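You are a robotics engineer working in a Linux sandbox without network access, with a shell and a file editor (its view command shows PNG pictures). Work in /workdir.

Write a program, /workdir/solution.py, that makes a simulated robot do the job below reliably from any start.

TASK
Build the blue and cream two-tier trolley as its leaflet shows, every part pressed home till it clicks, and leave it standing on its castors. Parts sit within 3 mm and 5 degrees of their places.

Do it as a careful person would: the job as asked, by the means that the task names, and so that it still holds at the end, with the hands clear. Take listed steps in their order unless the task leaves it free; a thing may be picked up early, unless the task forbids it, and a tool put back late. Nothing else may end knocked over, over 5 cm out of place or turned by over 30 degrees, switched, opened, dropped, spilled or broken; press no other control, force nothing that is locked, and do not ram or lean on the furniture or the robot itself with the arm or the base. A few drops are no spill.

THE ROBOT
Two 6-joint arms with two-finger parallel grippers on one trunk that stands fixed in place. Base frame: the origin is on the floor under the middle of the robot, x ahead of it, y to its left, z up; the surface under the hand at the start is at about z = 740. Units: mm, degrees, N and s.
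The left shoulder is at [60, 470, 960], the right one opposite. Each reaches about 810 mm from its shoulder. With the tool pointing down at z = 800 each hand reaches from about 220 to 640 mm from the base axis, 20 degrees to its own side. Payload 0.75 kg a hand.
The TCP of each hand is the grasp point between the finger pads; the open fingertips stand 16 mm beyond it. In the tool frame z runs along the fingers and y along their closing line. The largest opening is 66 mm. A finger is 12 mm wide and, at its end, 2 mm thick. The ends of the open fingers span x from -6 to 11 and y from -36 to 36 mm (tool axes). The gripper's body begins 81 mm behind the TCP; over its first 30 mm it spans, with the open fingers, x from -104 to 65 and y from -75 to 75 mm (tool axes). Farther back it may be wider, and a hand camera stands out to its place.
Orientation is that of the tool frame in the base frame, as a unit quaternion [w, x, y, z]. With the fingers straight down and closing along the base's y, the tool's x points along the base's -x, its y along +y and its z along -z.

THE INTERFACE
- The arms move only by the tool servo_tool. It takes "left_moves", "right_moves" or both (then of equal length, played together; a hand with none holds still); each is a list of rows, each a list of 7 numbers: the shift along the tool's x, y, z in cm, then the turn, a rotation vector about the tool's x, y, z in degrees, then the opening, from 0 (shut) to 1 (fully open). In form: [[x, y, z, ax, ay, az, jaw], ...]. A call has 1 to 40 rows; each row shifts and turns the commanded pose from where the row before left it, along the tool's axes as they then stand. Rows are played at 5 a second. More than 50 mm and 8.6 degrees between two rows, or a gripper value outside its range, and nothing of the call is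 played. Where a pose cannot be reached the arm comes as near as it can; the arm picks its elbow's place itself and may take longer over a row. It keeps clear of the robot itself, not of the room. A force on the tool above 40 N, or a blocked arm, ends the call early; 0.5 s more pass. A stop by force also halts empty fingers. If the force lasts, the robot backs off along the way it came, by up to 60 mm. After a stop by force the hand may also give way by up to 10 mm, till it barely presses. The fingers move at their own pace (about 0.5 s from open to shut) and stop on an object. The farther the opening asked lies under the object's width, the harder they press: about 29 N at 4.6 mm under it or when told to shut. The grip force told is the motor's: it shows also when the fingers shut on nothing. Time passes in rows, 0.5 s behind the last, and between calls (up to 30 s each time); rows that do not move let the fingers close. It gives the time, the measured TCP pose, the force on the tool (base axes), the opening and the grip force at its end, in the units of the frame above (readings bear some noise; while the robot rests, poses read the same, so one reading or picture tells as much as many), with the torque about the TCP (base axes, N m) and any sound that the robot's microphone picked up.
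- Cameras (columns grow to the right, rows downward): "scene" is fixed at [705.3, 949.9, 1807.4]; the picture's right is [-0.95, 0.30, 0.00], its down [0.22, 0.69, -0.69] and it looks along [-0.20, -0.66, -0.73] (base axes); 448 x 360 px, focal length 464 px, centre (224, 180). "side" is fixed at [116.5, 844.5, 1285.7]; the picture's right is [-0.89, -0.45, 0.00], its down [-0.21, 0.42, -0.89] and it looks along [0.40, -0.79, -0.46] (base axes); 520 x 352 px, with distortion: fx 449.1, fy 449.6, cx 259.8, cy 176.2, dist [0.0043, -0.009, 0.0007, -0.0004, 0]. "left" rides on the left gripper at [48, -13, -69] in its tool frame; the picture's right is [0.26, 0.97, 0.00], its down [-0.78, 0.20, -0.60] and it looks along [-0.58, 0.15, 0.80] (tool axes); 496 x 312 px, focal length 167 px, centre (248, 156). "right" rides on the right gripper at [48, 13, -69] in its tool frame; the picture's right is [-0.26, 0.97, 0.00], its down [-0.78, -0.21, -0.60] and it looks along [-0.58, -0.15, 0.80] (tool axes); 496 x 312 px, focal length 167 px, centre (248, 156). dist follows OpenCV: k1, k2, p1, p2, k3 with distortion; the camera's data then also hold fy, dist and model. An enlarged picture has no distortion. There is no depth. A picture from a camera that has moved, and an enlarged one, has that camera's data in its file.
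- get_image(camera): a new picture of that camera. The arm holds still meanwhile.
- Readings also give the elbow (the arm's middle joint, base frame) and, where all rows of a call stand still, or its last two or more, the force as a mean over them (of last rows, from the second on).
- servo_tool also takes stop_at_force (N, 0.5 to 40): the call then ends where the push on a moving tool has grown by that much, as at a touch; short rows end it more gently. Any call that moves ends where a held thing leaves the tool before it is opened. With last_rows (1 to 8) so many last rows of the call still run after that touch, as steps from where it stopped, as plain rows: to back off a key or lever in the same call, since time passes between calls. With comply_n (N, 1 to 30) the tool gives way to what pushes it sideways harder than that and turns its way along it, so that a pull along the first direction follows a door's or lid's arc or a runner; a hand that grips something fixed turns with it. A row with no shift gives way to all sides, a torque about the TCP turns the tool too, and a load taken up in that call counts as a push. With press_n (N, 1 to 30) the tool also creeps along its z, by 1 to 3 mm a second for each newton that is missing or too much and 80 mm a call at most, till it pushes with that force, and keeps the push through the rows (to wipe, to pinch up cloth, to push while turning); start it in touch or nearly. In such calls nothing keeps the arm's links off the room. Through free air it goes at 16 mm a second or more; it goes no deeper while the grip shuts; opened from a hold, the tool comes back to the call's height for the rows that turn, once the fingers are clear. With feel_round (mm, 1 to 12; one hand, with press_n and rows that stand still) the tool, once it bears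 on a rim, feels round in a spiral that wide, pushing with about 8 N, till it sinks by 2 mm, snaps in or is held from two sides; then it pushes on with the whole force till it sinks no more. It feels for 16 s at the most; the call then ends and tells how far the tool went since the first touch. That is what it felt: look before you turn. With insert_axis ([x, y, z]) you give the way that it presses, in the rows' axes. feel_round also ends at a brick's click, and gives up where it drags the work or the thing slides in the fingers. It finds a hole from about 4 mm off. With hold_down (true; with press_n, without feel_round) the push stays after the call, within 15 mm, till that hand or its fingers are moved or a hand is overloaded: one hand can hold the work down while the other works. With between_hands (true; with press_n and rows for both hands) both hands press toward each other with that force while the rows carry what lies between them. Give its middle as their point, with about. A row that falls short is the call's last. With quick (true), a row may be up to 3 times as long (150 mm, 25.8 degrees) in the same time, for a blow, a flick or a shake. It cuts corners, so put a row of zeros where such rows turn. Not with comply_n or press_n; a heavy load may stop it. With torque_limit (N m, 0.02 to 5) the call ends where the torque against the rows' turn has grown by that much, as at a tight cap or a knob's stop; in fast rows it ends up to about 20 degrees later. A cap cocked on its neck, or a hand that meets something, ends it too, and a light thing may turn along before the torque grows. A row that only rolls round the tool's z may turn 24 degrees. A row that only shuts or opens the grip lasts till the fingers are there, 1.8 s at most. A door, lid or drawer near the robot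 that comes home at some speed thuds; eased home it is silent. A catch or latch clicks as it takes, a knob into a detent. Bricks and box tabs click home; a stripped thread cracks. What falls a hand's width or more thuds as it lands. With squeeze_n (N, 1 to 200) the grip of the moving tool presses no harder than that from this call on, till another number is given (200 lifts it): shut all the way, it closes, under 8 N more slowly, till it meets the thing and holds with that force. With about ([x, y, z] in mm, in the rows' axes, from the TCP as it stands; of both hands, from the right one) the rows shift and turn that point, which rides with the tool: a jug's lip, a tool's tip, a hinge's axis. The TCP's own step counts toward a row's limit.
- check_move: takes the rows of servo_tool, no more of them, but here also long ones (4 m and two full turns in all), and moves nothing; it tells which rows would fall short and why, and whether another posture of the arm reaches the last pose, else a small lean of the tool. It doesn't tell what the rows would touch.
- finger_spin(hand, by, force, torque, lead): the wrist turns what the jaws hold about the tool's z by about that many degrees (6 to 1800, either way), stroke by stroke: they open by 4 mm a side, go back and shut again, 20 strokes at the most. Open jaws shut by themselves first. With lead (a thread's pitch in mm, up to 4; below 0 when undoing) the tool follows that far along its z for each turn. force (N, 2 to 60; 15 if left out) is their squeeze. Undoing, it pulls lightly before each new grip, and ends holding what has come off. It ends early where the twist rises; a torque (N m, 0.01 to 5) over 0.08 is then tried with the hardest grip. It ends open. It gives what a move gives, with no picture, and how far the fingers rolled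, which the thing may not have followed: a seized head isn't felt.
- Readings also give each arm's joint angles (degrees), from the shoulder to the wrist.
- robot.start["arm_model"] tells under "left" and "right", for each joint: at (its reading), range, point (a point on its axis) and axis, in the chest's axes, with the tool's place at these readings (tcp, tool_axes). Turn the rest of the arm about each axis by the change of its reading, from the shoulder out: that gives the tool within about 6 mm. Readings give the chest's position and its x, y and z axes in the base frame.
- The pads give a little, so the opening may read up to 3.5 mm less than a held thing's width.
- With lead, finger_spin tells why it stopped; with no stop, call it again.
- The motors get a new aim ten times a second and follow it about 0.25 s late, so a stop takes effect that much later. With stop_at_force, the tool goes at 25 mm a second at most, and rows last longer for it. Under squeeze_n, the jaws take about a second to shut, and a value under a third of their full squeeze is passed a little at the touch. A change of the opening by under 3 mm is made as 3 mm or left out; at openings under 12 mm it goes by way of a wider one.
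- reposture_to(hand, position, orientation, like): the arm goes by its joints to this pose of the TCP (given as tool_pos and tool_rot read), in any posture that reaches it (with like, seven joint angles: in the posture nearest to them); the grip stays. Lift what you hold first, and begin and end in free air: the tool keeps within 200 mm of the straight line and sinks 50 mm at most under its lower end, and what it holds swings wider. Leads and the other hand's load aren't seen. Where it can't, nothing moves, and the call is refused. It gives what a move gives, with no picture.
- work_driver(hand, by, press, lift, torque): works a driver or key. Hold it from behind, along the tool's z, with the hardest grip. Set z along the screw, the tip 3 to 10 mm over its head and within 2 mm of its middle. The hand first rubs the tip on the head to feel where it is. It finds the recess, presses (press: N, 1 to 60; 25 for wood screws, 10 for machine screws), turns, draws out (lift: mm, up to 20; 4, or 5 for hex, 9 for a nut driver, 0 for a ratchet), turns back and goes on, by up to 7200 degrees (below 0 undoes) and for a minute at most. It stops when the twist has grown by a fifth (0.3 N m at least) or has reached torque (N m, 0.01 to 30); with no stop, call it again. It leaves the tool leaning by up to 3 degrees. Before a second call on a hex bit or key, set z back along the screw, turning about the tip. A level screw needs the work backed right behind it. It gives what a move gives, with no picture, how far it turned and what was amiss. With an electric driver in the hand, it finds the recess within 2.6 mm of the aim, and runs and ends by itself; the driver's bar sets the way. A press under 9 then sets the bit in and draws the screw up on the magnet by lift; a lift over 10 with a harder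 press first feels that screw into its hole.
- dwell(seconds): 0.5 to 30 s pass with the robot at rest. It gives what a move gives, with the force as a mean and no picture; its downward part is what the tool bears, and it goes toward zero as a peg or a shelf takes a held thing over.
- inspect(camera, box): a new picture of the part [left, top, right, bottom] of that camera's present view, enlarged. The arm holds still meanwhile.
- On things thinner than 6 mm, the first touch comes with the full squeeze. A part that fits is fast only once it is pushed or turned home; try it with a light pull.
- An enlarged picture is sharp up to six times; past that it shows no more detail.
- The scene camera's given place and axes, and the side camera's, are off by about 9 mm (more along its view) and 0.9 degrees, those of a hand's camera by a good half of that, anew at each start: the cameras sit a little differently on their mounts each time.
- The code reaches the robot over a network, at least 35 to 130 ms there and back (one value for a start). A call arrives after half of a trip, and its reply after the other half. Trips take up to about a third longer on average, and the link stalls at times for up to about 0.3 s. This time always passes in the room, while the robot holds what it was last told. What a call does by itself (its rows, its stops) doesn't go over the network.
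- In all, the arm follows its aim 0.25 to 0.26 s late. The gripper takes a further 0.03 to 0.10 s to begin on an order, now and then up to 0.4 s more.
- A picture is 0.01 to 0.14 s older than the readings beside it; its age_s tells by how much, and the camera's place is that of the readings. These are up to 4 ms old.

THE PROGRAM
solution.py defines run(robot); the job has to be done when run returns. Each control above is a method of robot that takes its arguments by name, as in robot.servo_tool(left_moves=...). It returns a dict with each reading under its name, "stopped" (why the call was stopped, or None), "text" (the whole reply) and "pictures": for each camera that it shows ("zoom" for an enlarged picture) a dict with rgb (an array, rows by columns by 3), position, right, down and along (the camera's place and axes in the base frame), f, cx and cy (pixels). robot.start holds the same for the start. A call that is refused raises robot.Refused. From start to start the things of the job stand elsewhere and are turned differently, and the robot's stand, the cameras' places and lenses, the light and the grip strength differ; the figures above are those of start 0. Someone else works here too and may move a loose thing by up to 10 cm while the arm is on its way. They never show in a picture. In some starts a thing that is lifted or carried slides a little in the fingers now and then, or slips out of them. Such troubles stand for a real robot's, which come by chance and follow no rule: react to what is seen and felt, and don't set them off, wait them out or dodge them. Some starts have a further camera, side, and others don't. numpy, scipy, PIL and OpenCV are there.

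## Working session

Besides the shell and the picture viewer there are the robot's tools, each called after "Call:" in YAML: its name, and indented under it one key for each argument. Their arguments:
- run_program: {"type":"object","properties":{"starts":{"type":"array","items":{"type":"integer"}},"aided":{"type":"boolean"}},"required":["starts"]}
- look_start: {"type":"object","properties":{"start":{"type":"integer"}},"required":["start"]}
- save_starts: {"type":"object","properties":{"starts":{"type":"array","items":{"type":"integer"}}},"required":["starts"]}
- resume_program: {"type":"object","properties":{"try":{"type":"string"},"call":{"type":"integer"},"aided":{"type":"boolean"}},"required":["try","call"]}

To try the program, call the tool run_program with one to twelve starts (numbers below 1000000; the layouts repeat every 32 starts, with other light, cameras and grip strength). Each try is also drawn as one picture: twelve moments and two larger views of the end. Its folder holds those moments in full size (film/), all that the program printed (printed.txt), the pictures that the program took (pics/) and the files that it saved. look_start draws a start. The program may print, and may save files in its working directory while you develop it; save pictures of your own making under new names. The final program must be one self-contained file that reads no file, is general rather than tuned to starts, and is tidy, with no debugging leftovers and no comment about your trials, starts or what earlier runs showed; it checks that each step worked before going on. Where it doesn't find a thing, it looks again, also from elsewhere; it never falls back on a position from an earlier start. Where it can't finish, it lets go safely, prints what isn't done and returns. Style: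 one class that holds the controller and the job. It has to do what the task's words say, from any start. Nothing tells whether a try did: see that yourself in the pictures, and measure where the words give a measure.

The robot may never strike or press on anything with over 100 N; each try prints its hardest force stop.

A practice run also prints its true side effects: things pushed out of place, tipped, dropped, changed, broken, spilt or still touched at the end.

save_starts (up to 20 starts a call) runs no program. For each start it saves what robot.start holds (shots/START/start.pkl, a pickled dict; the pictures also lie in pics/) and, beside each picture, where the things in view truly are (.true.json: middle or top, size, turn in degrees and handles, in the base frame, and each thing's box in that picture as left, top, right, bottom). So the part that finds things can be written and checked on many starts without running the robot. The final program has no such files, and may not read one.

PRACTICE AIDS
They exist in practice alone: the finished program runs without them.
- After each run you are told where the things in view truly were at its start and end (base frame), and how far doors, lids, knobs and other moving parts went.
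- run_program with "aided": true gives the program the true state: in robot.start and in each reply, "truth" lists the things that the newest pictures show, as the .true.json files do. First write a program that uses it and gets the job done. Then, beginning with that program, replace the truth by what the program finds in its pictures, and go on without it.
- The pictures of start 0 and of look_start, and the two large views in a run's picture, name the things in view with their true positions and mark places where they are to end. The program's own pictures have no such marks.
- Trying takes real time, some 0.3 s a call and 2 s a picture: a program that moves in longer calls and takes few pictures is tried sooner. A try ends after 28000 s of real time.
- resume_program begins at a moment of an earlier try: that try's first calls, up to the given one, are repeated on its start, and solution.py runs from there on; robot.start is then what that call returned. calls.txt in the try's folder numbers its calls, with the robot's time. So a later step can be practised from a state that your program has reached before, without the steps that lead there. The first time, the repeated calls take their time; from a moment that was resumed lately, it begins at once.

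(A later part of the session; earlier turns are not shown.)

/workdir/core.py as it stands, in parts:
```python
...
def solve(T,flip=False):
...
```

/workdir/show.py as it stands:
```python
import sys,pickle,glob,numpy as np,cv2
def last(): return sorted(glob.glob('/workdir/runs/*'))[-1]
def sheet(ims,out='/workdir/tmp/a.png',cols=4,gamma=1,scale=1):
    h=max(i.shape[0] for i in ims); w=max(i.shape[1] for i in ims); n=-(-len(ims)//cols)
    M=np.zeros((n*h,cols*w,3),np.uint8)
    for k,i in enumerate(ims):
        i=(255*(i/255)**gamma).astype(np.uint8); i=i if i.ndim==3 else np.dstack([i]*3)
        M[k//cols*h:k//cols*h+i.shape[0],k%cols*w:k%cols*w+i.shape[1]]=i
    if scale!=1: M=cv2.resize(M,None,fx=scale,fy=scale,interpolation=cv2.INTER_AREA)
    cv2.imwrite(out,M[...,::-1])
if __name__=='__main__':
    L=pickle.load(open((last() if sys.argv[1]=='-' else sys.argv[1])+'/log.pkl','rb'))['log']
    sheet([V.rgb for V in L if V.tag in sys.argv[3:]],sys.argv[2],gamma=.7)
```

```bash
mkdir -p /workdir/src && cd /workdir/src && cat > 10_math.py <<'E'
"""Builds the two-tier trolley: castors, turn over, tubes, upper tray, end caps.

Lengths are in mm, angles in degrees and forces in N; a pose is a 4 x 4 matrix.
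The arms calibrate themselves on the pinwheel pattern of the blue tray, and all
places are measured in the frame that results, with the table top at TABLE.
"""
from itertools import product
from types import SimpleNamespace as Record

import cv2
import numpy as np
from scipy.spatial import cKDTree
from scipy.spatial.transform import Rotation

X, Y, Z = np.eye(3)
HANDS = ("left", "right")
SIDE = {"left": 1, "right": -1}
OTHER = {"left": "right", "right": "left"}
TABLE = 740.0


# ---------------------------------------------------------------- geometry

def rot(vector):
    return Rotation.from_rotvec(np.asarray(vector, float), degrees=True).as_matrix()


def rotvec(R):
    return Rotation.from_matrix(R).as_rotvec(degrees=True)


def about(axis, angle):
    """Rotation matrices about coordinate axis 0, 1 or 2."""
    angle = np.radians(angle)
    R = np.zeros(np.shape(angle) + (3, 3))
    i, j = (axis + 1) % 3, (axis + 2) % 3
    R[..., axis, axis] = 1
    R[..., i, i] = R[..., j, j] = np.cos(angle)
    R[..., j, i] = np.sin(angle)
    R[..., i, j] = -np.sin(angle)
    return R


def norm(v):
    return np.linalg.norm(v, axis=-1)


def unit(v):
    return np.asarray(v, float) / norm(v)[..., None]


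def heading(v):
    return np.degrees(np.arctan2(v[..., 1], v[..., 0]))


def frame(R=np.eye(3), p=(0, 0, 0)):
    R, p = np.asarray(R, float), np.asarray(p, float)
    T = np.zeros(np.broadcast_shapes(R.shape[:-2], p.shape[:-1]) + (4, 4))
    T[..., :3, :3], T[..., :3, 3], T[..., 3, 3] = R, p, 1
    return T


def shift(p):
    return frame(p=p)


def turn(axis, angle):
    return frame(about(axis, angle))


def twist(x):
    return frame(rot(x[:3]), x[3:6])


def inv(T):
    R = np.swapaxes(T[..., :3, :3], -1, -2)
    return frame(R, -(R @ T[..., :3, 3:])[..., 0])


def place(T, points):
    """Points given in the axes of T (one pose or many), in the outer axes."""
    points = np.asarray(points, float)
    origin = T[..., None, :3, 3] if points.ndim > 1 else T[..., :3, 3]
    return points @ np.swapaxes(T[..., :3, :3], -1, -2) + origin


def between(A, B, n):
    """n poses on the straight way from A (left out) to B."""
    s = np.arange(1, n + 1)[:, None] / n
    R = rot(s * rotvec(B[:3, :3] @ A[:3, :3].T)) @ A[:3, :3]
    return frame(R, A[:3, 3] + s * (B[:3, 3] - A[:3, 3]))


def squared(R):
    u, _, vt = np.linalg.svd(R)
    return u @ vt


def flat(xy, z=0.0):
    return np.c_[xy, np.full(len(xy), z)]


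def grid(*values):
    """The columns of all combinations of the values."""
    return np.array(list(product(*values)), float).T


def box(T, size):
    return Record(T=T, half=np.array(size, float) / 2)


def box_distance(solid, points):
    d = np.abs((points - solid.T[:3, 3]) @ solid.T[:3, :3]) - solid.half
    return norm(np.maximum(d, 0)) + np.minimum(d.max(-1), 0)


def fit(residual, x, weights, scales, step=0.02):
    """Robust Gauss-Newton fit with a prior that pulls x to zero."""
    x, weights = np.array(x, float), np.asarray(weights, float)
    for scale in scales:
        r = residual(x)
        J = np.array([residual(x + d) - r for d in step * np.eye(len(x))]) / step
        Jw = J / (1 + (r / scale) ** 2) ** 2
        x -= np.linalg.solve(Jw @ J.T + np.diag(weights ** 2 + 1e-3), Jw @ r + weights ** 2 * x)
    return x


# ---------------------------------------------------------------- the arms

UPPER_ARM, FOREARM, HAND = np.array([59.55, 0, 300]), 300.0, 199.75
JOINT_RANGE = np.array([[-172, 172], [-100, 67], [28, 172], [-168, 168], [-100, 121], [-168, 168]])
JOINT_SIGN = {"left": np.array([-1, 1, 1, -1, 1, -1]), "right": np.ones(6)}
SAG = np.array([0, 0.155, 0.155, 1.3, 1.1, 0])           # degrees per N m of own weight
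GIVE = np.array([1.33, 0.21, 0.23, 3.0, 1.3, 3.0])       # degrees per N m of load
FRICTION = np.array([0.17, 0.62, 0.4, 0.08, 0.1, 0.22])  # degrees by which a joint trails
OPENING = 66.0
IMAGE_SIZE = np.array([496, 312])


def chain(q):
    """Elbow, wrist and tool pose from the shoulder, for joint angles q."""
    base = about(2, q[..., 0])
    elbow = base @ about(1, q[..., 1]) @ UPPER_ARM
    forearm = base @ about(1, q[..., 1] + q[..., 2])
    wrist = elbow + FOREARM * forearm[..., 2]
    R = forearm @ about(2, q[..., 3]) @ about(1, q[..., 4]) @ about(2, q[..., 5])
    return elbow, wrist, frame(R, wrist + HAND * R[..., 2])


def unchain(T, flip):
    """Joint angles for tool poses T (nan out of reach); flip is the sign of the wrist's bend."""
    R = T[..., :3, :3]
    wrist = T[..., :3, 3] - HAND * R[..., 2]
    upper, far = norm(UPPER_ARM), norm(wrist)
    crank = np.degrees(np.arctan2(UPPER_ARM[0], UPPER_ARM[2]))
    with np.errstate(invalid="ignore"):
        bend = np.arccos((far ** 2 - upper ** 2 - FOREARM ** 2) / (2 * upper * FOREARM))
        rise = np.arccos((far ** 2 + upper ** 2 - FOREARM ** 2) / (2 * upper * far))
    q1 = heading(wrist)
    q2 = np.degrees(np.arctan2(norm(wrist[..., :2]), wrist[..., 2]) - rise) - crank
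    q3 = np.degrees(bend) + crank
    M = np.swapaxes(about(2, q1) @ about(1, q2 + q3), -1, -2) @ R
    q4 = heading(flip * M[..., :2, 2])
    q5 = np.degrees(np.arctan2(flip * norm(M[..., :2, 2]), M[..., 2, 2]))
    q6 = np.degrees(np.arctan2(flip * M[..., 2, 1], -flip * M[..., 2, 0]))
    return np.stack([q1, q2, q3, q4, q5, q6], -1)


def allowed(q):
    return ((q > JOINT_RANGE[:, 0]) & (q < JOINT_RANGE[:, 1])).all(-1)


def weight_torque(q):
    """What the arm's own weight asks of each joint, in N m."""
    elbow, wrist, T = chain(q)
    pitch = about(2, q[..., 0])[..., 1]
    bend = (about(2, q[..., 0]) @ about(1, q[..., 1] + q[..., 2]) @ about(2, q[..., 3]))[..., 1]
    hand = 53 * T[..., :3, 2]
    forearm = hand + 1.2 * (wrist - elbow)
    moments = [0 * hand, forearm + 2.01 * elbow, forearm, hand, hand, 0 * hand]
    axes = [pitch, pitch, pitch, unit(wrist - elbow), bend, bend]
    return np.stack([9.81e-3 * (np.cross(Z, m) * a).sum(-1) for m, a in zip(moments, axes)], -1)


def jacobian(q, point):
    """How a point of the tool moves with each joint, in mm per degree."""
    p = place(chain(q + np.r_[np.zeros((1, 6)), 0.01 * np.eye(6)])[2], point)
    return (p[1:] - p[0]).T / 0.01


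def camera_mount(hand):
    s = SIDE[hand]
    axes = [[0.2565 * s, 0.9665, 0], [-0.776, 0.205 * s, -0.5965], [-0.576, 0.1543 * s, 0.8025]]
    return frame(squared(np.array(axes).T), [48, -13.3 * s, -69.5])


def pointing(yaw, tilt, roll=0):
    """Tool axes: fingers down, then tilted toward the heading yaw, then rolled about themselves."""
    return about(2, yaw) @ about(1, -np.asarray(tilt)) @ np.diag([-1.0, 1, -1]) @ about(2, roll)


def hand_spheres(hand, opening):
    """Spheres (x, y, z, radius) that cover the gripper, with a margin that grows from the tips."""
    spheres = []
    for z, side in product((15, 11, 6, 0, -8, -18, -30, -44, -60), (1, -1)):
        radius = np.interp(z, [-60, -30, 0, 15], [13, 10.5, 3.2, 1.2])
        low, high = np.interp(z, [-60, -30, 15], [-24, -18, -2.5]), np.interp(z, [-60, -30, 15], [31, 20, 9.5])
        y = side * (opening / 2 + radius + 0.05 * (16 - z))
        for x in np.linspace(low + radius, high - radius, 3):
            spheres.append([x, y, z, radius + 0.04 * (15 - z)])
    spheres += [[x, y, -96, 29] for x, y in product((-13, 13), (-54, -27, 0, 27, 54))]
    spheres += [[50, y - 13 * SIDE[hand], -82, 24] for y in (-10, 10)]
    spheres += [[-55, 0, -114, 33], [-84, 0, -118, 33], [0, 0, -135, 40], [0, 0, -170, 40]]
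    return np.array(spheres)

E
cat > 20_pattern.py <<'E'

# ---------------------------------------------------------------- the trays
# A tray's frame lies in the middle of its underside: x along it, z toward its rim.

TRAY = np.array([298.0, 177.0, 34.0])
SOCKETS = np.array([[x, y, 0] for x, y in product((140.3, -140.3), (79.6, -79.6))])
PITCH = np.array([33.84, 30.82])
PETALS = 9.15 * about(2, 32.5 + 90 * np.arange(4))[:, :2, 0]
CELLS = np.array(list(product(range(-8, 16), range(-8, 13), range(4))))
LATTICE = (CELLS[:, :2] - [3.5, 2]) * PITCH + PETALS[CELLS[:, 2]]
LATTICE_TREE = cKDTree(LATTICE)


def punched(i, j):
    """Whether the floor has a pinwheel in cell (i, j)."""
    return (i >= 0) & (i < 8) & (j >= 0) & (j < 5) & ~((j == 2) & ((i == 3) | (i == 4)))


def tray_box(T):
    return box(T @ shift(Z * TRAY[2] / 2), TRAY)


def project(view, points):
    p = place(inv(view.T), points)
    return view.centre + view.f * p[..., :2] / np.maximum(p[..., 2:], 1)


def onto(view, plane, pixels):
    """Where the pixels' rays meet the plane z = 0 of a frame, in that frame."""
    T = inv(plane) @ view.T
    rays = flat((pixels - view.centre) / view.f, 1) @ T[:3, :3].T
    return (T[:3, 3] - rays * (T[2, 3] / rays[:, 2:]))[:, :2]


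def rectify(view, plane, extent, scale):
    """The picture as it lies on a plane, within +-extent, and where it covers the plane."""
    u, v = np.meshgrid(*(np.arange(-e, e, 1 / scale, dtype=np.float32) for e in extent))
    T = (inv(view.T) @ plane).astype(np.float32)
    x, y, z = (T[i, 0] * u + T[i, 1] * v + T[i, 3] for i in range(3))
    u, v = (np.float32(c - 0.5) + np.float32(view.f) * a / np.maximum(z, 1) for c, a in zip(view.centre, (x, y)))
    height, width = view.rgb.shape[:2]
    seen = (z > 20) & (u > 0) & (u < width - 1) & (v > 0) & (v < height - 1)
    image = cv2.remap(view.rgb, np.clip(u, -1, width), np.clip(v, -1, height), cv2.INTER_LINEAR,
                      borderMode=cv2.BORDER_REPLICATE)
    return image.astype(np.float32), seen


def refine_plane(view, plane, points, pixels):
    K = np.array([[view.f, 0, view.centre[0]], [0, view.f, view.centre[1]], [0, 0, 1]])
    T = inv(view.T) @ plane
    r, t = cv2.solvePnPRefineLM(flat(points), np.ascontiguousarray(pixels), K, None,
                                cv2.Rodrigues(T[:3, :3])[0], T[:3, 3:].copy())
    return view.T @ frame(cv2.Rodrigues(r)[0], t.ravel())


def petal_spots(view, plane, extent=(230, 230), scale=1.5):
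    """The middles of petal-sized dark spots, on the plane."""
    image, seen = rectify(view, plane, extent, scale)
    light = cv2.GaussianBlur(image[..., 2], (0, 0), 0.7)
    ground = cv2.morphologyEx(light, cv2.MORPH_CLOSE, np.ones((int(11 * scale) | 1,) * 2))
    dark = (light < 0.78 * (ground + 1)) | ~seen
    _, _, stats, middles = cv2.connectedComponentsWithStats(dark.astype(np.uint8), connectivity=4)
    area = stats[:, 4] / scale ** 2
    return middles[(area > 22) & (area < 100) & (stats[:, 2:4].max(1) < 17 * scale)] / scale - extent


def seed_lattice(spots, tree, seed):
    """Lays the lattice on the spots round one of them: (pose in the plane, spots, lattice points)."""
    near = np.array(tree.query_ball_point(spots[seed], 42))
    offsets = (spots[near] - spots[seed]) @ [1, 1j]
    best, least = None, np.inf
    for neighbour, petal, way in product(tree.query(spots[seed], 3)[1][1:], (0, 1), (1, -1)):
        home = LATTICE[(CELLS == [3, 2, petal]).all(1)][0]
        spin = (PETALS[(petal + way) % 4] - PETALS[petal]) @ [1, 1j] / ((spots[neighbour] - spots[seed]) @ [1, 1j])
        turned = offsets * spin / abs(spin)
        miss, index = LATTICE_TREE.query(np.c_[turned.real, turned.imag] + home)
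        if (miss < 5).sum() < 8:
            continue
        affine = np.linalg.lstsq(flat(spots[near][miss < 5], 1), LATTICE[index[miss < 5]], rcond=None)[0]
        miss, index = LATTICE_TREE.query(flat(spots[near], 1) @ affine)
        cost = np.minimum(miss, 3).mean() + 8 * np.abs(np.linalg.svd(affine[:2])[1] - 1).sum()
        if cost < least and (miss < 3).sum() >= 8:
            pose = shift([*spots[seed], 0]) @ turn(2, -np.degrees(np.angle(spin))) @ shift([*-home, 0])
            best, least = (pose, near[miss < 3], index[miss < 3]), cost
    return best


def find_pattern(view, guess):
    """The pose of a tray's pattern near the plane of guess, or None."""
    spots = petal_spots(view, guess)
    if len(spots) < 20:
        return None
    pixels, tree = project(view, place(guess, flat(spots))), cKDTree(spots)
    regular = np.abs(tree.query(spots, 3)[0][:, 1:] - 13).max(1) < 2.5
    crowd = regular * np.array([len(near) for near in tree.query_ball_point(spots, 36)])
    used, cells, pose = np.zeros(len(spots), bool), None, None
    for seed in np.argsort(-crowd)[:10]:
        start = None if used[seed] or used.mean() > 0.7 else seed_lattice(spots, tree, seed)
        if start is None:
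            continue
        T = refine_plane(view, guess @ start[0], LATTICE[start[2]], pixels[start[1]])
        for radius, tolerance in ((60, 3), (90, 3), (140, 2.5), (400, 2.5), (400, 1.3)):
            miss, index = LATTICE_TREE.query(onto(view, T, pixels))
            good = (miss < tolerance) & (norm(spots - spots[seed]) < radius)
            if good.sum() < 8:
                break
            T = refine_plane(view, T, LATTICE[index[good]], pixels[good])
        if good.sum() > max(used.sum(), 19):
            used, cells, pose = good, index[good], T
    if pose is None:
        return None
    (i, j), expected = CELLS[cells, :2].T, place(inv(pose), guess[:3, 3])[:2]
    ranking = sorted(((punched(i - a, j - b).sum() - norm(PITCH * [a, b] - expected) / 25, a, b)
                      for a, b in product(range(-5, 6), range(-4, 5))), reverse=True)
    score, a, b = ranking[0]
    inside = punched(i - a, j - b)
    points, pixels = LATTICE[cells[inside]] - PITCH * [a, b], pixels[used][inside]
    pose = refine_plane(view, pose @ shift([*PITCH * [a, b], 0]), points, pixels)
    if pose[:3, 0] @ guess[:3, 0] < 0:
        pose, points = pose @ turn(2, 180), -points
    return Record(T=pose, points=points, pixels=pixels, view=view, lead=score - ranking[1][0])

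E
cat > 50_control.py <<'E'

class TrolleyBuilder:
    """The controller of both arms and the job."""

    def __init__(self, robot):
        self.robot, self.reading = robot, robot.start
        self.arms = {hand: Record(
            shoulder=np.add(robot.start["arm_model"][hand]["point"][1], robot.start["chest position"]),
            offsets=np.zeros(6), base=np.eye(4), eye=camera_mount(hand), command=None, trail=np.zeros(6),
            bias=np.zeros(6), opening=OPENING, load=np.zeros((0, 4)), lost=False) for hand in HANDS}
        for arm in self.arms.values():
            arm.base = shift(arm.shoulder)
        self.focal = robot.start["pictures"]["left"]["f"]
        self.solids = {}
        self.snaps = 0
        self.random = np.random.default_rng(0)

    # ------------------------------------------------------------ readings and kinematics

    def call(self, control, **arguments):
        self.reading = getattr(self.robot, control)(**arguments)
        for line in self.reading["text"].splitlines():
            if line.startswith("heard"):
                self.snaps += line.count("snap") + line.count("click")
        return not self.reading["stopped"]

    def joints(self, hand):
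        """The joint readings, sharpened by the finer reading of the tool's place."""
        q = np.delete(self.reading[hand + "_joint angles"], 2) * JOINT_SIGN[hand]
        miss = self.reading[hand + "_tool_pos"] - self.arms[hand].shoulder - chain(q)[2][:3, 3]
        return q + np.linalg.pinv(jacobian(q, np.zeros(3)), 1e-2) @ miss

    def forward(self, hand, q):
        arm = self.arms[hand]
        return arm.base @ chain(q + arm.offsets)[2]

    def pose(self, hand):
        return self.forward(hand, self.joints(hand))

    def width(self, hand):
        return self.reading[hand + "_grip_width"]

    def inverse(self, hand, T, near=None):
        """Joint angles for tool poses, with the wrist nearest to a posture; nan where there are none."""
        arm = self.arms[hand]
        near = self.joints(hand) if near is None else near
        both = np.array([unchain(inv(arm.base) @ T, flip) - arm.offsets for flip in (1, -1)])
        both[~allowed(both)] = np.nan
        way = np.nan_to_num(np.abs(both - near).sum(-1), nan=np.inf)
        return np.where((way[0] <= way[1])[..., None], both[0], both[1])

    # ------------------------------------------------------------ room

    def body(self, hand, q, opening=None, load=None):
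        """Centres and radii of the spheres that cover the forearm, the hand and its load."""
        arm = self.arms[hand]
        spheres = np.r_[hand_spheres(hand, self.width(hand) if opening is None else opening),
                        arm.load if load is None else load]
        elbow, wrist, T = chain(q + arm.offsets)
        along = np.linspace(0, 1, 7)[:, None]
        forearm = place(arm.base, wrist[..., None, :] * (1 - along) + elbow[..., None, :] * along)
        return (np.concatenate([place(arm.base @ T, spheres[:, :3]), forearm], -2),
                np.r_[spheres[:, 3], np.full(7, 45)])

    def room(self, hand, q, opening=None, load=None, ignore=()):
        """The gap that each posture leaves to the table, the things on it and the other arm."""
        gap = np.full(len(q), -np.inf)
        valid = ~np.isnan(q).any(-1)
        if not valid.any():
            return gap
        centres, radii = self.body(hand, q[valid], opening, load)
        least = np.full(centres.shape[:2], 100.0) if "table" in ignore else centres[..., 2] - TABLE
        low, high = centres.min(0), centres.max(0)
        for name, solid in self.solids.items():
            close = box_distance(solid, (low + high) / 2) - norm(high - low) / 2 - radii < 30
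            if name not in ignore and close.any():
                least[:, close] = np.minimum(least[:, close], box_distance(solid, centres[:, close]))
        if "arm" not in ignore:
            others, sizes = self.body(OTHER[hand], self.joints(OTHER[hand]))
            apart, index = cKDTree(others).query(centres[:, ::3], distance_upper_bound=150)
            least[:, ::3] = np.minimum(least[:, ::3], apart - np.r_[sizes, 0][index] - 25)
        gap[valid] = np.minimum((least - radii).min(-1), 30)
        return gap

    def way_room(self, hand, a, b, margin):
        """Whether the straight way between two postures is free; its ends may be tighter."""
        steps = int(np.abs((b - a) * [3, 3, 2, 1, 1, 0.7]).max() / 4) + 3
        gap = self.room(hand, np.linspace(a, b, steps))
        ramp = np.arange(steps) * 2.0
        return (gap >= np.minimum(margin, np.minimum(gap[0] + ramp, gap[-1] + ramp[::-1]) - 2)).all()

    def route(self, hand, goal, margin=12):
        """Postures that lead to the goal through free air."""
        start = self.joints(hand)
        if self.way_room(hand, start, goal, margin):
            return [goal]
        ends = []
        for q in (start, goal):
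            T = self.forward(hand, q)
            moves = [shift(Z * up) @ T @ shift(-Z * back) for up, back in product((0, 50, 120, 220), (0, 60, 140))]
            options = np.r_[self.inverse(hand, np.array(moves[1:]), q), [self.home(hand)],
                            q + self.random.normal(size=(20, 6)) * [15, 15, 15, 20, 25, 20] - [0, 20, 0, 0, 0, 0]]
            options = options[allowed(options) & (np.abs(options[:, 4]) > 10) & (self.room(hand, options) > margin)]
            ends.append([q] + [via for via in options if self.way_room(hand, q, via, margin)])
        pairs = sorted(product(*ends), key=lambda p: norm(np.diff([start, *p, goal], axis=0)).sum())
        for a, b in pairs[1:200]:
            if self.way_room(hand, a, b, margin):
                return [q for q in (a, b) if q is not start and q is not goal] + [goal]
        raise RuntimeError(f"no free way for the {hand} arm")

    # ------------------------------------------------------------ motion

    @staticmethod
    def home(hand):
        return np.array([-15.0 * SIDE[hand], -25, 105, 0, 85, 0])

    def swing(self, hand, q):
        """Goes straight through joint space, and so learns again what the arm is commanded to."""
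        arm = self.arms[hand]
        trail = FRICTION * np.tanh((q - self.joints(hand)) / 0.5)
        command = q - SAG * weight_torque(q) + trail
        T = chain(command)[2]
        done = self.call("reposture_to", hand=hand, position=(T[:3, 3] + arm.shoulder).tolist(),
                         orientation=np.roll(Rotation.from_matrix(T[:3, :3]).as_quat(), 1).tolist(),
                         like=np.insert(command * JOINT_SIGN[hand], 2, 0).tolist())
        arm.command, arm.trail, arm.bias = command if done else None, trail, np.zeros(6)
        return done

    def travel(self, hand, goal):
        """Takes the hand through free air to a posture. False if something stopped it."""
        pending, refusals = self.route(hand, goal), 0
        while pending:
            try:
                if not self.swing(hand, pending[0]):
                    return False
                pending.pop(0)
            except self.robot.Refused:
                refusals += 1
                if refusals > 6:
                    raise RuntimeError(f"the {hand} arm refuses its way")
                start = self.joints(hand)
                share = min((0.5, 0.35, 0.65), key=lambda s: abs(start[4] + s * (pending[0] - start)[4]) < 12)
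                pending.insert(0, start + share * (pending[0] - start))
        return True

    def park(self, hand):
        if np.abs(self.joints(hand) - self.home(hand)).max() > 5:
            self.travel(hand, self.home(hand))

    def rows_for(self, hand, poses, force, point):
        """Servo rows that take the true tool through the poses, allowing for sag, friction and load."""
        arm = self.arms[hand]
        q, last, rows = self.joints(hand), chain(arm.command)[2], []
        command, trail = arm.command, arm.trail
        for T in poses:
            goal = min((unchain(inv(arm.base) @ T, flip) - arm.offsets for flip in (1, -1)),
                       key=lambda option: np.abs(option - q).sum())
            if np.isnan(goal).any():
                raise RuntimeError(f"a pose is out of the {hand} arm's reach")
            trail = np.clip(trail + 12 * FRICTION * (goal - q), -FRICTION, FRICTION)
            q = goal
            command = (q - SAG * weight_torque(q) + trail + arm.bias
                       + GIVE * np.degrees(force @ jacobian(q, point)) / 1000)
            aim = chain(command)[2]
            rows.append(inv(last) @ aim)
            last = aim
        return np.array(rows), command, trail

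    def follow(self, paths, forces=None, point=(0, 0, 0), **options):
        """Plays equally long lists of poses for one or both hands. False if the call was stopped."""
        for hand in paths:
            if self.arms[hand].command is None:
                self.swing(hand, self.joints(hand))
        plans = {hand: self.rows_for(hand, poses, (forces or {}).get(hand, np.zeros(3)), point)
                 for hand, poses in paths.items()}
        steps = np.array([plan[0] for plan in plans.values()])
        turns = norm(rotvec(steps[..., :3, :3].reshape(-1, 3, 3))).reshape(steps.shape[:2])
        parts = np.maximum(turns / 5, norm(steps[..., :3, 3]) / 25).max(0).astype(int) + 1
        rows = {}
        for hand, moves in zip(paths, steps):
            pieces = [np.r_[[np.eye(4)], between(np.eye(4), move, n)] for move, n in zip(moves, parts)]
            moves = np.concatenate([inv(p[:-1]) @ p[1:] for p in pieces] + [[np.eye(4)] * 2])
            rows[hand] = np.c_[moves[:, :3, 3] / 10, rotvec(moves[:, :3, :3]),
                               np.full(len(moves), self.arms[hand].opening / OPENING)].tolist()
        for first in range(0, parts.sum() + 2, 40):
            if not self.call("servo_tool", **{h + "_moves": rows[h][first:first + 40] for h in paths}, **options):
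                for hand in paths:
                    self.arms[hand].command = None
                return False
        for hand, (_, command, trail) in plans.items():
            self.arms[hand].command, self.arms[hand].trail = command, trail
        return True

    def glide(self, goals, step=10, **options):
        """Moves one or both hands along straight lines, by about step mm a row."""
        ways = [inv(self.pose(hand)) @ T for hand, T in goals.items()]
        n = int(max(max(norm(T[:3, 3]) / step, norm(rotvec(T[:3, :3])) / 4) for T in ways)) + 1
        return self.follow({hand: between(self.pose(hand), T, n) for hand, T in goals.items()}, **options)

    def settle(self, goals, point=(0, 0, 0), tolerance=0.4, step=6, rounds=4):
        """Glides to the goals in free air and corrects what is left over."""
        for _ in range(rounds + 1):
            if not self.glide(goals, step):
                return False
            if max(norm(place(self.pose(h), point) - place(T, point)) for h, T in goals.items()) < tolerance:
                break
            for hand, T in goals.items():
                miss = np.nan_to_num(self.inverse(hand, T) - self.joints(hand))
                self.arms[hand].bias = self.arms[hand].bias + 0.8 * np.clip(miss, -1.5, 1.5)
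        return True

    def grip(self, hands, opening, **options):
        """Opens or shuts the fingers of a hand, or of several, to an opening in mm."""
        hands = [hands] if hands in HANDS else hands
        for hand in hands:
            self.arms[hand].opening = opening
        self.call("servo_tool", **{h + "_moves": [[0] * 6 + [opening / OPENING]] * 2 for h in hands}, **options)

    # ------------------------------------------------------------ looking

    def picture(self, hand, target=None, size=None):
        """A picture from a hand; with a target, enlarged to take in size mm around it."""
        self.call("dwell", seconds=0.5)
        q = self.joints(hand)
        T = self.forward(hand, q) @ self.arms[hand].eye
        if target is None:
            reply = self.robot.get_image(camera=hand)
        else:
            p = place(inv(T), target)
            half = IMAGE_SIZE / 2 * np.clip(size * self.focal / p[2] / IMAGE_SIZE[1], 1 / 6, 1)
            middle = np.clip(IMAGE_SIZE / 2 + self.focal * p[:2] / p[2], half, IMAGE_SIZE - half)
            reply = self.robot.inspect(camera=hand, box=[int(v) for v in (*middle - half, *middle + half)])
        shot = reply["pictures"][hand if target is None else "zoom"]
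        return Record(rgb=shot["rgb"], f=shot["f"], centre=np.array([shot["cx"], shot["cy"]]), T=T, q=q,
                      hand=hand, opening=self.width(hand))

    def hidden(self, eyes, target, ignore=()):
        """Whether a solid stands between each eye and the target."""
        way = unit(eyes - target)[:, None] * np.arange(10, 150, 5)[:, None] + target
        blocked = np.zeros(len(eyes), bool)
        for name, solid in self.solids.items():
            if name not in ignore:
                blocked |= (box_distance(solid, way) < 4).any(1)
        return blocked

    def viewpoint(self, hand, target, distance, direction=Z, ignore=(), avoid=()):
        """A free posture whose camera sees the target from about that direction and distance."""
        arm = self.arms[hand]
        bearing = heading(target - arm.shoulder)
        yaw, tilt, roll, far = grid(range(-90, 91, 30), (-30, -15, 0, 15, 30, 45, 60), (-60, -30, 0, 30, 60),
                                    (1, 1.3, 1.7))
        R = pointing(bearing + yaw, tilt, roll)
        sight = R @ unit([-0.25, 0.08 * SIDE[hand], 0.97])
        eyes = target - sight * (distance * far)[:, None]
        q = self.inverse(hand, frame(R, eyes - R @ arm.eye[:3, 3]))
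        cost = (np.degrees(np.arccos(np.clip(-sight @ unit(direction), -1, 1))) + 50 * (far - 1)
                + 0.04 * np.abs(q - self.joints(hand)).sum(1) + 0.08 * np.abs(q[:, 3]) + 200 * (np.abs(q[:, 4]) < 15))
        for view in avoid:
            cost += 90 * np.clip(1 - norm(unit(view.T[:3, 3] - target) + sight) / 0.65, 0, 1)
        order = np.argsort(cost)[:np.isfinite(cost).sum()]
        for some in np.array_split(order, len(order) // 40 + 1):
            good = some[(self.room(hand, q[some]) > 20) & ~self.hidden(eyes[some], target, ignore)]
            if len(good):
                return q[good[0]]
        return None

    def look(self, hand, target, distance, size=None, **wishes):
        """Goes to a viewpoint and takes a picture there; None if there is none."""
        q = self.viewpoint(hand, np.asarray(target, float), distance, **wishes)
        if q is None:
            return None
        self.travel(hand, q)
        return self.picture(hand, target if size else None, size)

E
cat > 60_survey.py <<'E'
    # ------------------------------------------------------------ calibration

    def sight_blue_tray(self):
        """The rough pose of the blue tray, which lies upside down."""
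        plane = frame(about(2, 90) @ about(0, 180), [0, 0, TABLE + TRAY[2]])
        for y, hand in product((0, 150, -150), HANDS):
            view = self.look(hand, [450, y, TABLE], 380, direction=[-0.5, 0.3 * SIDE[hand], 1])
            found = None
            if view:
                _, _, stats, middles = cv2.connectedComponentsWithStats((blueness(view.rgb) > 0).astype(np.uint8))
                for blob in 1 + np.argsort(-stats[1:, 4])[:2]:
                    found = found or find_pattern(view, plane @ shift([*onto(view, plane, middles[[blob]])[0], 0]))
            self.park(hand)
            if found and len(found.points) > 50:
                return level(found.T, TABLE + TRAY[2])
        raise RuntimeError("the blue tray is not to be seen")

    def pattern_views(self, hand, tray):
        """Sightings of the tray's pattern from many postures."""
        arm, s, sightings = self.arms[hand], SIDE[hand], []
        for yaw, tilt, roll, distance in CALIBRATION_VIEWS:
            R = pointing(s * yaw, tilt, s * roll)
            eye = tray[:3, 3] + [-30, 50 * s, 0] - distance * R @ unit([-0.15, 0, 1])
            T = frame(R, eye - R @ arm.eye[:3, 3])
            T[2, 3] = max(T[2, 3], TABLE + 130)
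            q = self.inverse(hand, shift(unit(arm.shoulder - T[:3, 3]) * np.arange(0, 200, 10)[:, None]) @ T)
            q = q[(q[:, 2] > 38) & (np.abs(q[:, 4]) > 12) & (self.room(hand, q) > 25)]
            if len(q) and self.travel(hand, q[0]):
                found = find_pattern(self.picture(hand), tray)
                if found and len(found.points) > 35 and found.lead > 1.5:
                    sightings.append(found)
        self.park(hand)
        return sightings

    def calibrate(self):
        """Fits joint offsets, shoulder places and camera mounts to views of the blue tray."""
        for _ in range(3):
            tray = self.sight_blue_tray()
            self.solids["blue"] = tray_box(tray)
            self.solids["leaflet"] = box(shift([tray[0, 3] + 200, 0, TABLE]), [200, 2000, 700])
            sightings = {hand: self.pattern_views(hand, tray) for hand in HANDS}
            if min(map(len, sightings.values())) < 7:
                continue

            def model(x, hand):
                x = x[3:21] if hand == "left" else x[21:]
                return x[:6], shift(self.arms[hand].shoulder) @ twist(x[6:12]), camera_mount(hand) @ twist(x[12:])

            def moved(x):
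                return tray @ shift([*x[:2], 0]) @ turn(2, x[2])

            def misses(x):
                result = []
                for hand in HANDS:
                    offsets, base, eye = model(x, hand)
                    by_arm = base @ chain(np.array([f.view.q for f in sightings[hand]]) + offsets)[2]
                    by_sight = moved(x) @ np.array([inv(f.T) @ f.view.T for f in sightings[hand]]) @ inv(eye)
                    miss = inv(by_sight) @ by_arm
                    result.append(np.c_[miss[:, :3, 3], 4 * rotvec(miss[:, :3, :3])])
                return np.concatenate(result)

            prior = np.repeat([0.08, 0.08, 1.0, 0.04, 0.6, 0.08], 3)
            x = fit(lambda x: misses(x).ravel(), np.zeros(39), np.r_[0, 0, 0, prior, prior],
                    (200, 50, 10, 4, 2, 1.5, 1.5))
            if (np.abs(misses(x)).max(1) < 1.5).mean() > 0.8:
                for hand, arm in self.arms.items():
                    arm.offsets, arm.base, arm.eye = model(x, hand)
                self.note("cal", [len(s) for s in sightings.values()], np.sqrt((misses(x) ** 2).mean(0)), np.abs(misses(x)).max(), moved(x)[:3, 3])
                self.set_blue(moved(x))
                return
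        raise RuntimeError("the arms could not be calibrated")

    def set_blue(self, T):
        self.blue = T
        self.solids["blue"] = tray_box(T)

    def note(self, *what):
        pass

E
cat > 30_parts.py <<'E'

CALIBRATION_VIEWS = (  # yaw, tilt and roll of the left tool, and the camera's distance
    (0, 0, 0, 230), (10, 25, -30, 260), (-30, 30, 40, 210), (-45, 45, 0, 300), (-50, 80, 25, 260),
    (-85, 70, -50, 250), (-80, 25, 20, 200), (-140, 10, 0, 240), (-100, -15, 0, 170), (-60, 0, 60, 280),
    (-40, 15, -70, 170), (-10, 50, 60, 220))


def level(T, height):
    """The pose of a tray that lies flat at that height, either way up."""
    return frame(about(2, heading(T[:3, 0])) @ about(0, 180 * (T[2, 2] < 0)), [*T[:2, 3], height])


def blueness(rgb):
    """Positive on the blue plastic, negative on wood, paper and metal."""
    rgb = cv2.GaussianBlur(rgb.astype(np.float32), (0, 0), 0.8)
    return rgb[..., 2] - 1.12 * rgb[..., 0] - 4

E
cat > 90_run.py <<'E'

def run(robot):
    TrolleyBuilder(robot).build()
E
cd .. && cat > mk.sh <<'E'
#!/bin/bash
cd /workdir && cat src/[0-9]*.py > main.py && python3 -c "import main"
E
chmod +x mk.sh && ./mk.sh && cat > devb.py <<'E'
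import sys,pickle,time,traceback,os
from main import *
np.set_printoptions(precision=2,suppress=True,linewidth=190)
class Spy:
    def __init__(s,robot): s._r=robot; s.start=robot.start; s.Refused=robot.Refused; s.calls=[]; s.truth=None; s.n=0
    def __getattr__(s,n):
        def f(**k):
            s.n+=1
            try: r=getattr(s._r,n)(**k)
            except s.Refused as e: s.owner.note('REFUSED',n,e,np.array(k.get('like',0))); raise
            if r.get('pictures'): s.truth=r.get('truth')
            if r.get('stopped'): s.owner.note('STOPPED',n,r['stopped'])
            ex=[l for l in r['text'].split('\n') if n not in('get_image','inspect') and not l.startswith(('left','right','chest','t:','truth'))]
            if ex: s.owner.note('TEXT',ex)
            return r
        return f
class Dev(TrolleyBuilder):
    def __init__(s,robot):
        spy=Spy(robot); spy.owner=s; s.views=[]; s.tag=''; s.out=open('notes.txt','w'); s.t0=time.time(); super().__init__(spy)
    def note(s,*a): print('[%d t%.0f v%d]'%(s.robot.n,s.reading['t'],len(s.views)),*[round(float(x),2) if isinstance(x,(float,np.floating)) else x for x in a],file=s.out,flush=True)
    def picture(s,*a,**k):
        V=super().picture(*a,**k); V.truth=s.robot.truth; V.tag=s.tag or sys._getframe(2 if sys._getframe(1).f_code.co_name=='look' else 1).f_code.co_name; V.n=s.robot.n; V.solids=dict(s.solids); s.views.append(V); return V
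    def state(s): return {k:v for k,v in s.__dict__.items() if k not in('robot','reading','views','out','t0','tag')}
    def save(s):
        pickle.dump(dict(log=s.views,state=s.state(),start=s.robot.start),open('log.pkl','wb'))
        s.note('real %.0f s cpu %.0f s'%(time.time()-s.t0,time.process_time()))
    def mark(s,name):
        pickle.dump(s.state(),open('state_%s_%d.pkl'%(name,s.robot.n),'wb')); s.note('MARK',name)
def go(robot,job,cls=Dev):
    s=cls(robot)
    try: job(s)
    except Exception: s.note(traceback.format_exc()); print(traceback.format_exc()[-600:])
    finally: s.save()
E
cat > solution.py <<'E'
import sys; sys.path.insert(0,'/workdir')
from devb import *
def job(s):
    s.calibrate(); s.tag='survey'
    for h,ps in (('left',((340,120),(340,400),(560,470),(590,220))),('right',((340,-100),(350,-380),(560,-450),(590,-170)))):
        for p in ps: s.look(h,[*p,TABLE],330)
        s.park(h)
def run(robot): go(robot,job)
E
```

```text
(no output)
```

Call:
run_program:
  starts: [0,4,5,19]
  aided: true

```text
start 0: the program ran to its end; ended at 119 s after 108 calls; force stops 0; side effects: none; picture: runs/011_start0/film.png
truly, at the start (base frame, mm): blue trolley tray middle [500.0, 10.0, 757.0], turned -90.0 degrees; blue castor middle [653.0, 357.0, 749.0], turned -80.0 degrees; blue castor middle [557.0, 454.0, 749.0], turned -161.0 degrees; blue castor middle [470.0, 187.0, 749.0], turned -168.0 degrees; blue castor middle [366.0, 138.0, 749.0], turned -135.0 degrees; cream tube middle [520.0, 388.0, 762.0], turned -90.0 degrees; cream tube middle [520.0, 343.0, 762.0], turned -90.0 degrees; cream tube middle [520.0, 298.0, 762.0], turned -90.0 degrees; cream tube middle [520.0, 253.0, 762.0], turned -90.0 degrees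; cream trolley tray middle [480.0, -361.0, 757.0], turned -6.0 degrees; blue end cap middle [575.0, 190.0, 749.0], turned 80.0 degrees; blue end cap middle [374.0, 17.0, 749.0], turned -43.0 degrees; blue end cap middle [395.0, -175.0, 749.0], turned 48.0 degrees; blue end cap middle [269.0, -2.0, 749.0], turned 119.0 degrees; fourth blue castor swivel middle [382.0, 154.0, 755.0], turned to 0.3 degrees (shut 0.0, open 360.0); fourth blue castor wheel middle [386.0, 158.0, 756.0], turned to -2.8 degrees (shut 0.0, open 360.0)
truly, at the end (base frame, mm): blue trolley tray middle [500.0, 10.0, 757.0], turned -90.0 degrees; blue castor middle [653.0, 357.0, 749.0], turned -80.0 degrees; blue castor middle [557.0, 454.0, 749.0], turned -161.0 degrees; blue castor middle [470.0, 187.0, 749.0], turned -168.0 degrees; blue castor middle [366.0, 138.0, 749.0], turned -135.0 degrees; cream tube middle [520.0, 388.0, 762.0], turned -90.0 degrees; cream tube middle [520.0, 343.0, 762.0], turned -90.0 degrees; cream tube middle [520.0, 298.0, 762.0], turned -90.0 degrees; cream tube middle [520.0, 253.0, 762.0], turned -90.0 degrees; cream trolley tray middle [480.0, -361.0, 757.0], turned -6.0 degrees; blue end cap middle [575.0, 190.0, 749.0], turned 80.0 degrees; blue end cap middle [374.0, 17.0, 749.0], turned -43.0 degrees; blue end cap middle [395.0, -175.0, 749.0], turned 48.0 degrees; blue end cap middle [269.0, -2.0, 749.0], turned 119.0 degrees; castor block middle [345.0, 320.0, 751.0], turned -90.0 degrees; tube rest middle [520.0, 320.0, 751.0], turned -90.0 degrees
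truly, parts that move: fourth blue castor swivel turns from 0 (shut) to 360 (open) degrees: 0.3 at the start, 0.3 to 0.3 on the way, 0.3 at the end; fourth blue castor wheel turns from 0 (shut) to 360 (open) degrees: -2.8 at the start, -2.8 to -2.8 on the way, -2.8 at the end; third blue castor swivel turns from 0 (shut) to 360 (open) degrees: 0.3 at the start, 0.3 to 0.3 on the way, 0.3 at the end; third blue castor wheel turns from 0 (shut) to 360 (open) degrees: -1.9 at the start, -1.9 to -1.9 on the way, -1.9 at the end; second blue castor swivel turns from 0 (shut) to 360 (open) degrees: 0.3 at the start, 0.3 to 0.3 on the way, 0.3 at the end; second blue castor wheel turns from 0 (shut) to 360 (open) degrees: -1.9 at the start, -1.9 to -1.9 on the way, -1.9 at the end

start 4: the program ran to its end; ended at 116 s after 104 calls; force stops 0; side effects: none; picture: runs/011_start4/film.png
truly, at the start (base frame, mm): blue trolley tray middle [550.0, 60.0, 757.0], turned -90.0 degrees; blue castor middle [390.0, 528.0, 749.0], turned 162.0 degrees; blue castor middle [522.0, 520.0, 749.0], turned -163.0 degrees; blue castor middle [374.0, 175.0, 749.0], turned -168.0 degrees; blue castor middle [667.0, 135.0, 749.0], turned 180.0 degrees; cream tube middle [565.0, 437.0, 762.0], turned -82.0 degrees; cream tube middle [571.0, 393.0, 762.0], turned -82.0 degrees; cream tube middle [577.0, 348.0, 762.0], turned -82.0 degrees; cream tube middle [583.0, 303.0, 762.0], turned -82.0 degrees; cream trolley tray middle [503.0, -370.0, 757.0], turned -112.0 degrees; blue end cap middle [656.0, 239.0, 749.0], turned -97.0 degrees; blue end cap middle [469.0, -156.0, 749.0], turned -70.0 degrees; blue end cap middle [390.0, -142.0, 749.0], turned -101.0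 degrees; blue end cap middle [422.0, 7.0, 749.0], turned -105.0 degrees; cap strip middle [370.0, 20.0, 747.0], turned -90.0 degrees; third blue castor swivel middle [395.0, 180.0, 755.0], turned to 0.3 degrees (shut 0.0, open 360.0)
truly, at the end (base frame, mm): blue trolley tray middle [550.0, 60.0, 757.0], turned -90.0 degrees; blue castor middle [390.0, 528.0, 749.0], turned 162.0 degrees; blue castor middle [522.0, 520.0, 749.0], turned -163.0 degrees; blue castor middle [374.0, 175.0, 749.0], turned -168.0 degrees; blue castor middle [667.0, 135.0, 749.0], turned 180.0 degrees; cream tube middle [565.0, 437.0, 762.0], turned -82.0 degrees; cream tube middle [571.0, 393.0, 762.0], turned -82.0 degrees; cream tube middle [577.0, 348.0, 762.0], turned -82.0 degrees; cream tube middle [583.0, 303.0, 762.0], turned -82.0 degrees; cream trolley tray middle [503.0, -370.0, 757.0], turned -112.0 degrees; blue end cap middle [656.0, 239.0, 749.0], turned -97.0 degrees; blue end cap middle [469.0, -156.0, 749.0], turned -70.0 degrees; blue end cap middle [390.0, -142.0, 749.0], turned -101.0 degrees; blue end cap middle [422.0, 7.0, 749.0], turned -105.0 degrees; castor block middle [395.0, 370.0, 751.0], turned -90.0 degrees; first blue castor wheel middle [417.0, 519.0, 756.0], turned to -3.5 degrees (shut 0.0, open 360.0)
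truly, parts that move: third blue castor swivel turns from 0 (shut) to 360 (open) degrees: 0.3 at the start, 0.3 to 0.3 on the way, 0.3 at the end; third blue castor wheel turns from 0 (shut) to 360 (open) degrees: -1.9 at the start, -1.9 to -1.9 on the way, -1.9 at the end; fourth blue castor swivel turns from 0 (shut) to 360 (open) degrees: -0 at the start, -0 to -0 on the way, -0 at the end; first blue castor wheel turns from 0 (shut) to 360 (open) degrees: -3.5 at the start, -3.5 to -3.5 on the way, -3.5 at the end; second blue castor wheel turns from 0 (shut) to 360 (open) degrees: -1.9 at the start, -1.9 to -1.9 on the way, -1.9 at the end

start 5: the program ran to its end; ended at 121 s after 105 calls; force stops 0; side effects: none; picture: runs/011_start5/film.png
truly, at the start (base frame, mm): blue trolley tray middle [500.0, -40.0, 757.0], turned -90.0 degrees; blue castor middle [468.0, 376.0, 749.0], turned 6.0 degrees; blue castor middle [619.0, 106.0, 750.0], turned 3.0 degrees; blue castor middle [535.0, 433.0, 749.0], turned -127.0 degrees; blue castor middle [386.0, 61.0, 749.0], turned -163.0 degrees; cream tube middle [512.0, 322.0, 762.0], turned -87.0 degrees; cream tube middle [515.0, 277.0, 762.0], turned -87.0 degrees; cream tube middle [517.0, 232.0, 762.0], turned -87.0 degrees; cream tube middle [520.0, 187.0, 762.0], turned -87.0 degrees; cream trolley tray middle [403.0, -370.0, 757.0], turned -92.0 degrees; blue end cap middle [278.0, -295.0, 749.0], turned -137.0 degrees; blue end cap middle [300.0, 60.0, 749.0], turned -95.0 degrees; blue end cap middle [595.0, -219.0, 749.0], turned -17.0 degrees; blue end cap middle [360.0, 108.0, 749.0], turned 81.0 degrees; fourth blue castor wheel middle [393.0, 64.0, 777.0], turned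 to 0.7 degrees (shut 0.0, open 360.0); fourth blue castor swivel middle [391.0, 64.0, 771.0], turned to 1.1 degrees (shut 0.0, open 360.0)
truly, at the end (base frame, mm): blue trolley tray middle [500.0, -40.0, 757.0], turned -90.0 degrees; blue castor middle [468.0, 376.0, 749.0], turned 6.0 degrees; blue castor middle [619.0, 106.0, 750.0], turned 3.0 degrees; blue castor middle [535.0, 433.0, 749.0], turned -127.0 degrees; blue castor middle [386.0, 61.0, 749.0], turned -163.0 degrees; cream tube middle [512.0, 322.0, 762.0], turned -87.0 degrees; cream tube middle [515.0, 277.0, 762.0], turned -87.0 degrees; cream tube middle [517.0, 232.0, 762.0], turned -87.0 degrees; cream tube middle [520.0, 187.0, 762.0], turned -87.0 degrees; cream trolley tray middle [403.0, -370.0, 757.0], turned -92.0 degrees; blue end cap middle [278.0, -295.0, 749.0], turned -137.0 degrees; blue end cap middle [300.0, 60.0, 749.0], turned -95.0 degrees; blue end cap middle [595.0, -219.0, 749.0], turned -17.0 degrees; blue end cap middle [360.0, 108.0, 749.0], turned 81.0 degrees; first blue castor wheel middle [440.0, 373.0, 756.0], turned to -3.5 degrees (shut 0.0, open 360.0); first blue castor swivel middle [446.0, 373.0, 755.0], turned to 0.0 degrees (shut 0.0, open 360.0)
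truly, parts that move: fourth blue castor wheel turns from 0 (shut) to 360 (open) degrees: 0.7 at the start, 0.7 to 0.7 on the way, 0.7 at the end; fourth blue castor swivel turns from 0 (shut) to 360 (open) degrees: 1.1 at the start, 1.1 to 1.1 on the way, 1.1 at the end; first blue castor wheel turns from 0 (shut) to 360 (open) degrees: -3.5 at the start, -3.5 to -3.5 on the way, -3.5 at the end; first blue castor swivel turns from 0 (shut) to 360 (open) degrees: 0 at the start, 0 to 0 on the way, 0 at the end; third blue castor wheel turns from 0 (shut) to 360 (open) degrees: -2.3 at the start, -2.3 to -2.3 on the way, -2.3 at the end; third blue castor swivel turns from 0 (shut) to 360 (open) degrees: 0 at the start, 0 to 0 on the way, 0 at the end

start 19: the program ran to its end; ended at 117 s after 97 calls; force stops 0; side effects: none; picture: runs/011_start19/film.png
truly, at the start (base frame, mm): blue trolley tray middle [550.0, -140.0, 757.0], turned -90.0 degrees; blue castor middle [395.0, -42.0, 749.0], turned -108.0 degrees; blue castor middle [520.0, 63.0, 749.0], turned -127.0 degrees; blue castor middle [331.0, -16.0, 749.0], turned -46.0 degrees; blue castor middle [349.0, 330.0, 749.0], turned -142.0 degrees; cream tube middle [549.0, 276.0, 762.0], turned -70.0 degrees; cream tube middle [564.0, 233.0, 762.0], turned -70.0 degrees; cream tube middle [580.0, 191.0, 762.0], turned -70.0 degrees; cream tube middle [595.0, 149.0, 762.0], turned -70.0 degrees; cream trolley tray middle [595.0, -519.0, 757.0], turned -164.0 degrees; blue end cap middle [424.0, -214.0, 749.0], turned -1.0 degrees; blue end cap middle [432.0, -123.0, 749.0], turned -47.0 degrees; blue end cap middle [377.0, -341.0, 749.0], turned -82.0 degrees; blue end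 cap middle [664.0, -98.0, 749.0], turned 8.0 degrees; third blue castor wheel middle [311.0, 4.0, 756.0], turned to -1.9 degrees (shut 0.0, open 360.0); third blue castor swivel middle [315.0, -1.0, 755.0], turned to 0.3 degrees (shut 0.0, open 360.0)
truly, at the end (base frame, mm): blue trolley tray middle [550.0, -140.0, 757.0], turned -90.0 degrees; blue castor middle [395.0, -42.0, 749.0], turned -108.0 degrees; blue castor middle [520.0, 63.0, 749.0], turned -127.0 degrees; blue castor middle [331.0, -16.0, 749.0], turned -46.0 degrees; blue castor middle [349.0, 330.0, 749.0], turned -142.0 degrees; cream tube middle [549.0, 276.0, 762.0], turned -70.0 degrees; cream tube middle [564.0, 233.0, 762.0], turned -70.0 degrees; cream tube middle [580.0, 191.0, 762.0], turned -70.0 degrees; cream tube middle [595.0, 149.0, 762.0], turned -70.0 degrees; cream trolley tray middle [595.0, -519.0, 757.0], turned -164.0 degrees; blue end cap middle [424.0, -214.0, 749.0], turned -1.0 degrees; blue end cap middle [432.0, -123.0, 749.0], turned -47.0 degrees; blue end cap middle [377.0, -341.0, 749.0], turned -82.0 degrees; blue end cap middle [664.0, -98.0, 749.0], turned 8.0 degrees; fourth blue castor wheel middle [371.0, 348.0, 756.0], turned to -2.8 degrees (shut 0.0, open 360.0); fourth blue castor swivel middle [366.0, 344.0, 755.0], turned to 0.3 degrees (shut 0.0, open 360.0)
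truly, parts that move: third blue castor wheel turns from 0 (shut) to 360 (open) degrees: -1.9 at the start, -1.9 to -1.9 on the way, -1.9 at the end; third blue castor swivel turns from 0 (shut) to 360 (open) degrees: 0.3 at the start, 0.3 to 0.3 on the way, 0.3 at the end; fourth blue castor wheel turns from 0 (shut) to 360 (open) degrees: -2.8 at the start, -2.8 to -2.8 on the way, -2.8 at the end; first blue castor wheel turns from 0 (shut) to 360 (open) degrees: -3.5 at the start, -3.5 to -3.5 on the way, -3.5 at the end; first blue castor swivel turns from 0 (shut) to 360 (open) degrees: 0 at the start, 0 to 0 on the way, 0 at the end; second blue castor swivel turns from 0 (shut) to 360 (open) degrees: 0.3 at the start, 0.3 to 0.3 on the way, 0.3 at the end; second blue castor wheel turns from 0 (shut) to 360 (open) degrees: -1.9 at the start, -1.9 to -1.9 on the way, -1.9 at the end; fourth blue castor swivel turns from 0 (shut) to 360 (open) degrees: 0.3 at the start, 0.3 to 0.3 on the way, 0.3 at the end
```

```bash
cd /workdir && tail -n 20 runs/011*/notes.txt
```

```text
==> runs/011_start0/notes.txt <==
[80 t91 v25] cal [10, 8] [0.21 0.24 0.13 0.19 0.16 0.2 ] 0.54 [510.89  11.17 774.  ]
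[108 t119 v33] real 42 s cpu 2 s

==> runs/011_start19/notes.txt <==
[74 t91 v23] cal [9, 10] [0.15 0.12 0.14 0.12 0.13 0.15] 0.31 [ 548.91 -135.83  774.  ]
[97 t116 v30] real 39 s cpu 1 s

==> runs/011_start4/notes.txt <==
[78 t90 v24] cal [11, 11] [0.17 0.12 0.21 0.1  0.2  0.19] 0.62 [547.64  65.56 774.  ]
[104 t116 v32] real 40 s cpu 1 s

==> runs/011_start5/notes.txt <==
[81 t97 v25] cal [12, 10] [0.22 0.21 0.21 0.23 0.26 0.19] 0.64 [505.52 -39.72 774.  ]
[105 t121 v32] real 42 s cpu 1 s
```

```bash
cd /workdir
python3 -c "
import pickle
from show import *
ims=[]
for r in ['011_start4','011_start19']:
    L=pickle.load(open(f'runs/{r}/log.pkl','rb'))['log']; ims+=[V.rgb for V in L if V.tag=='survey']
sheet(ims,gamma=.8)"
```

```text
(no output)
```

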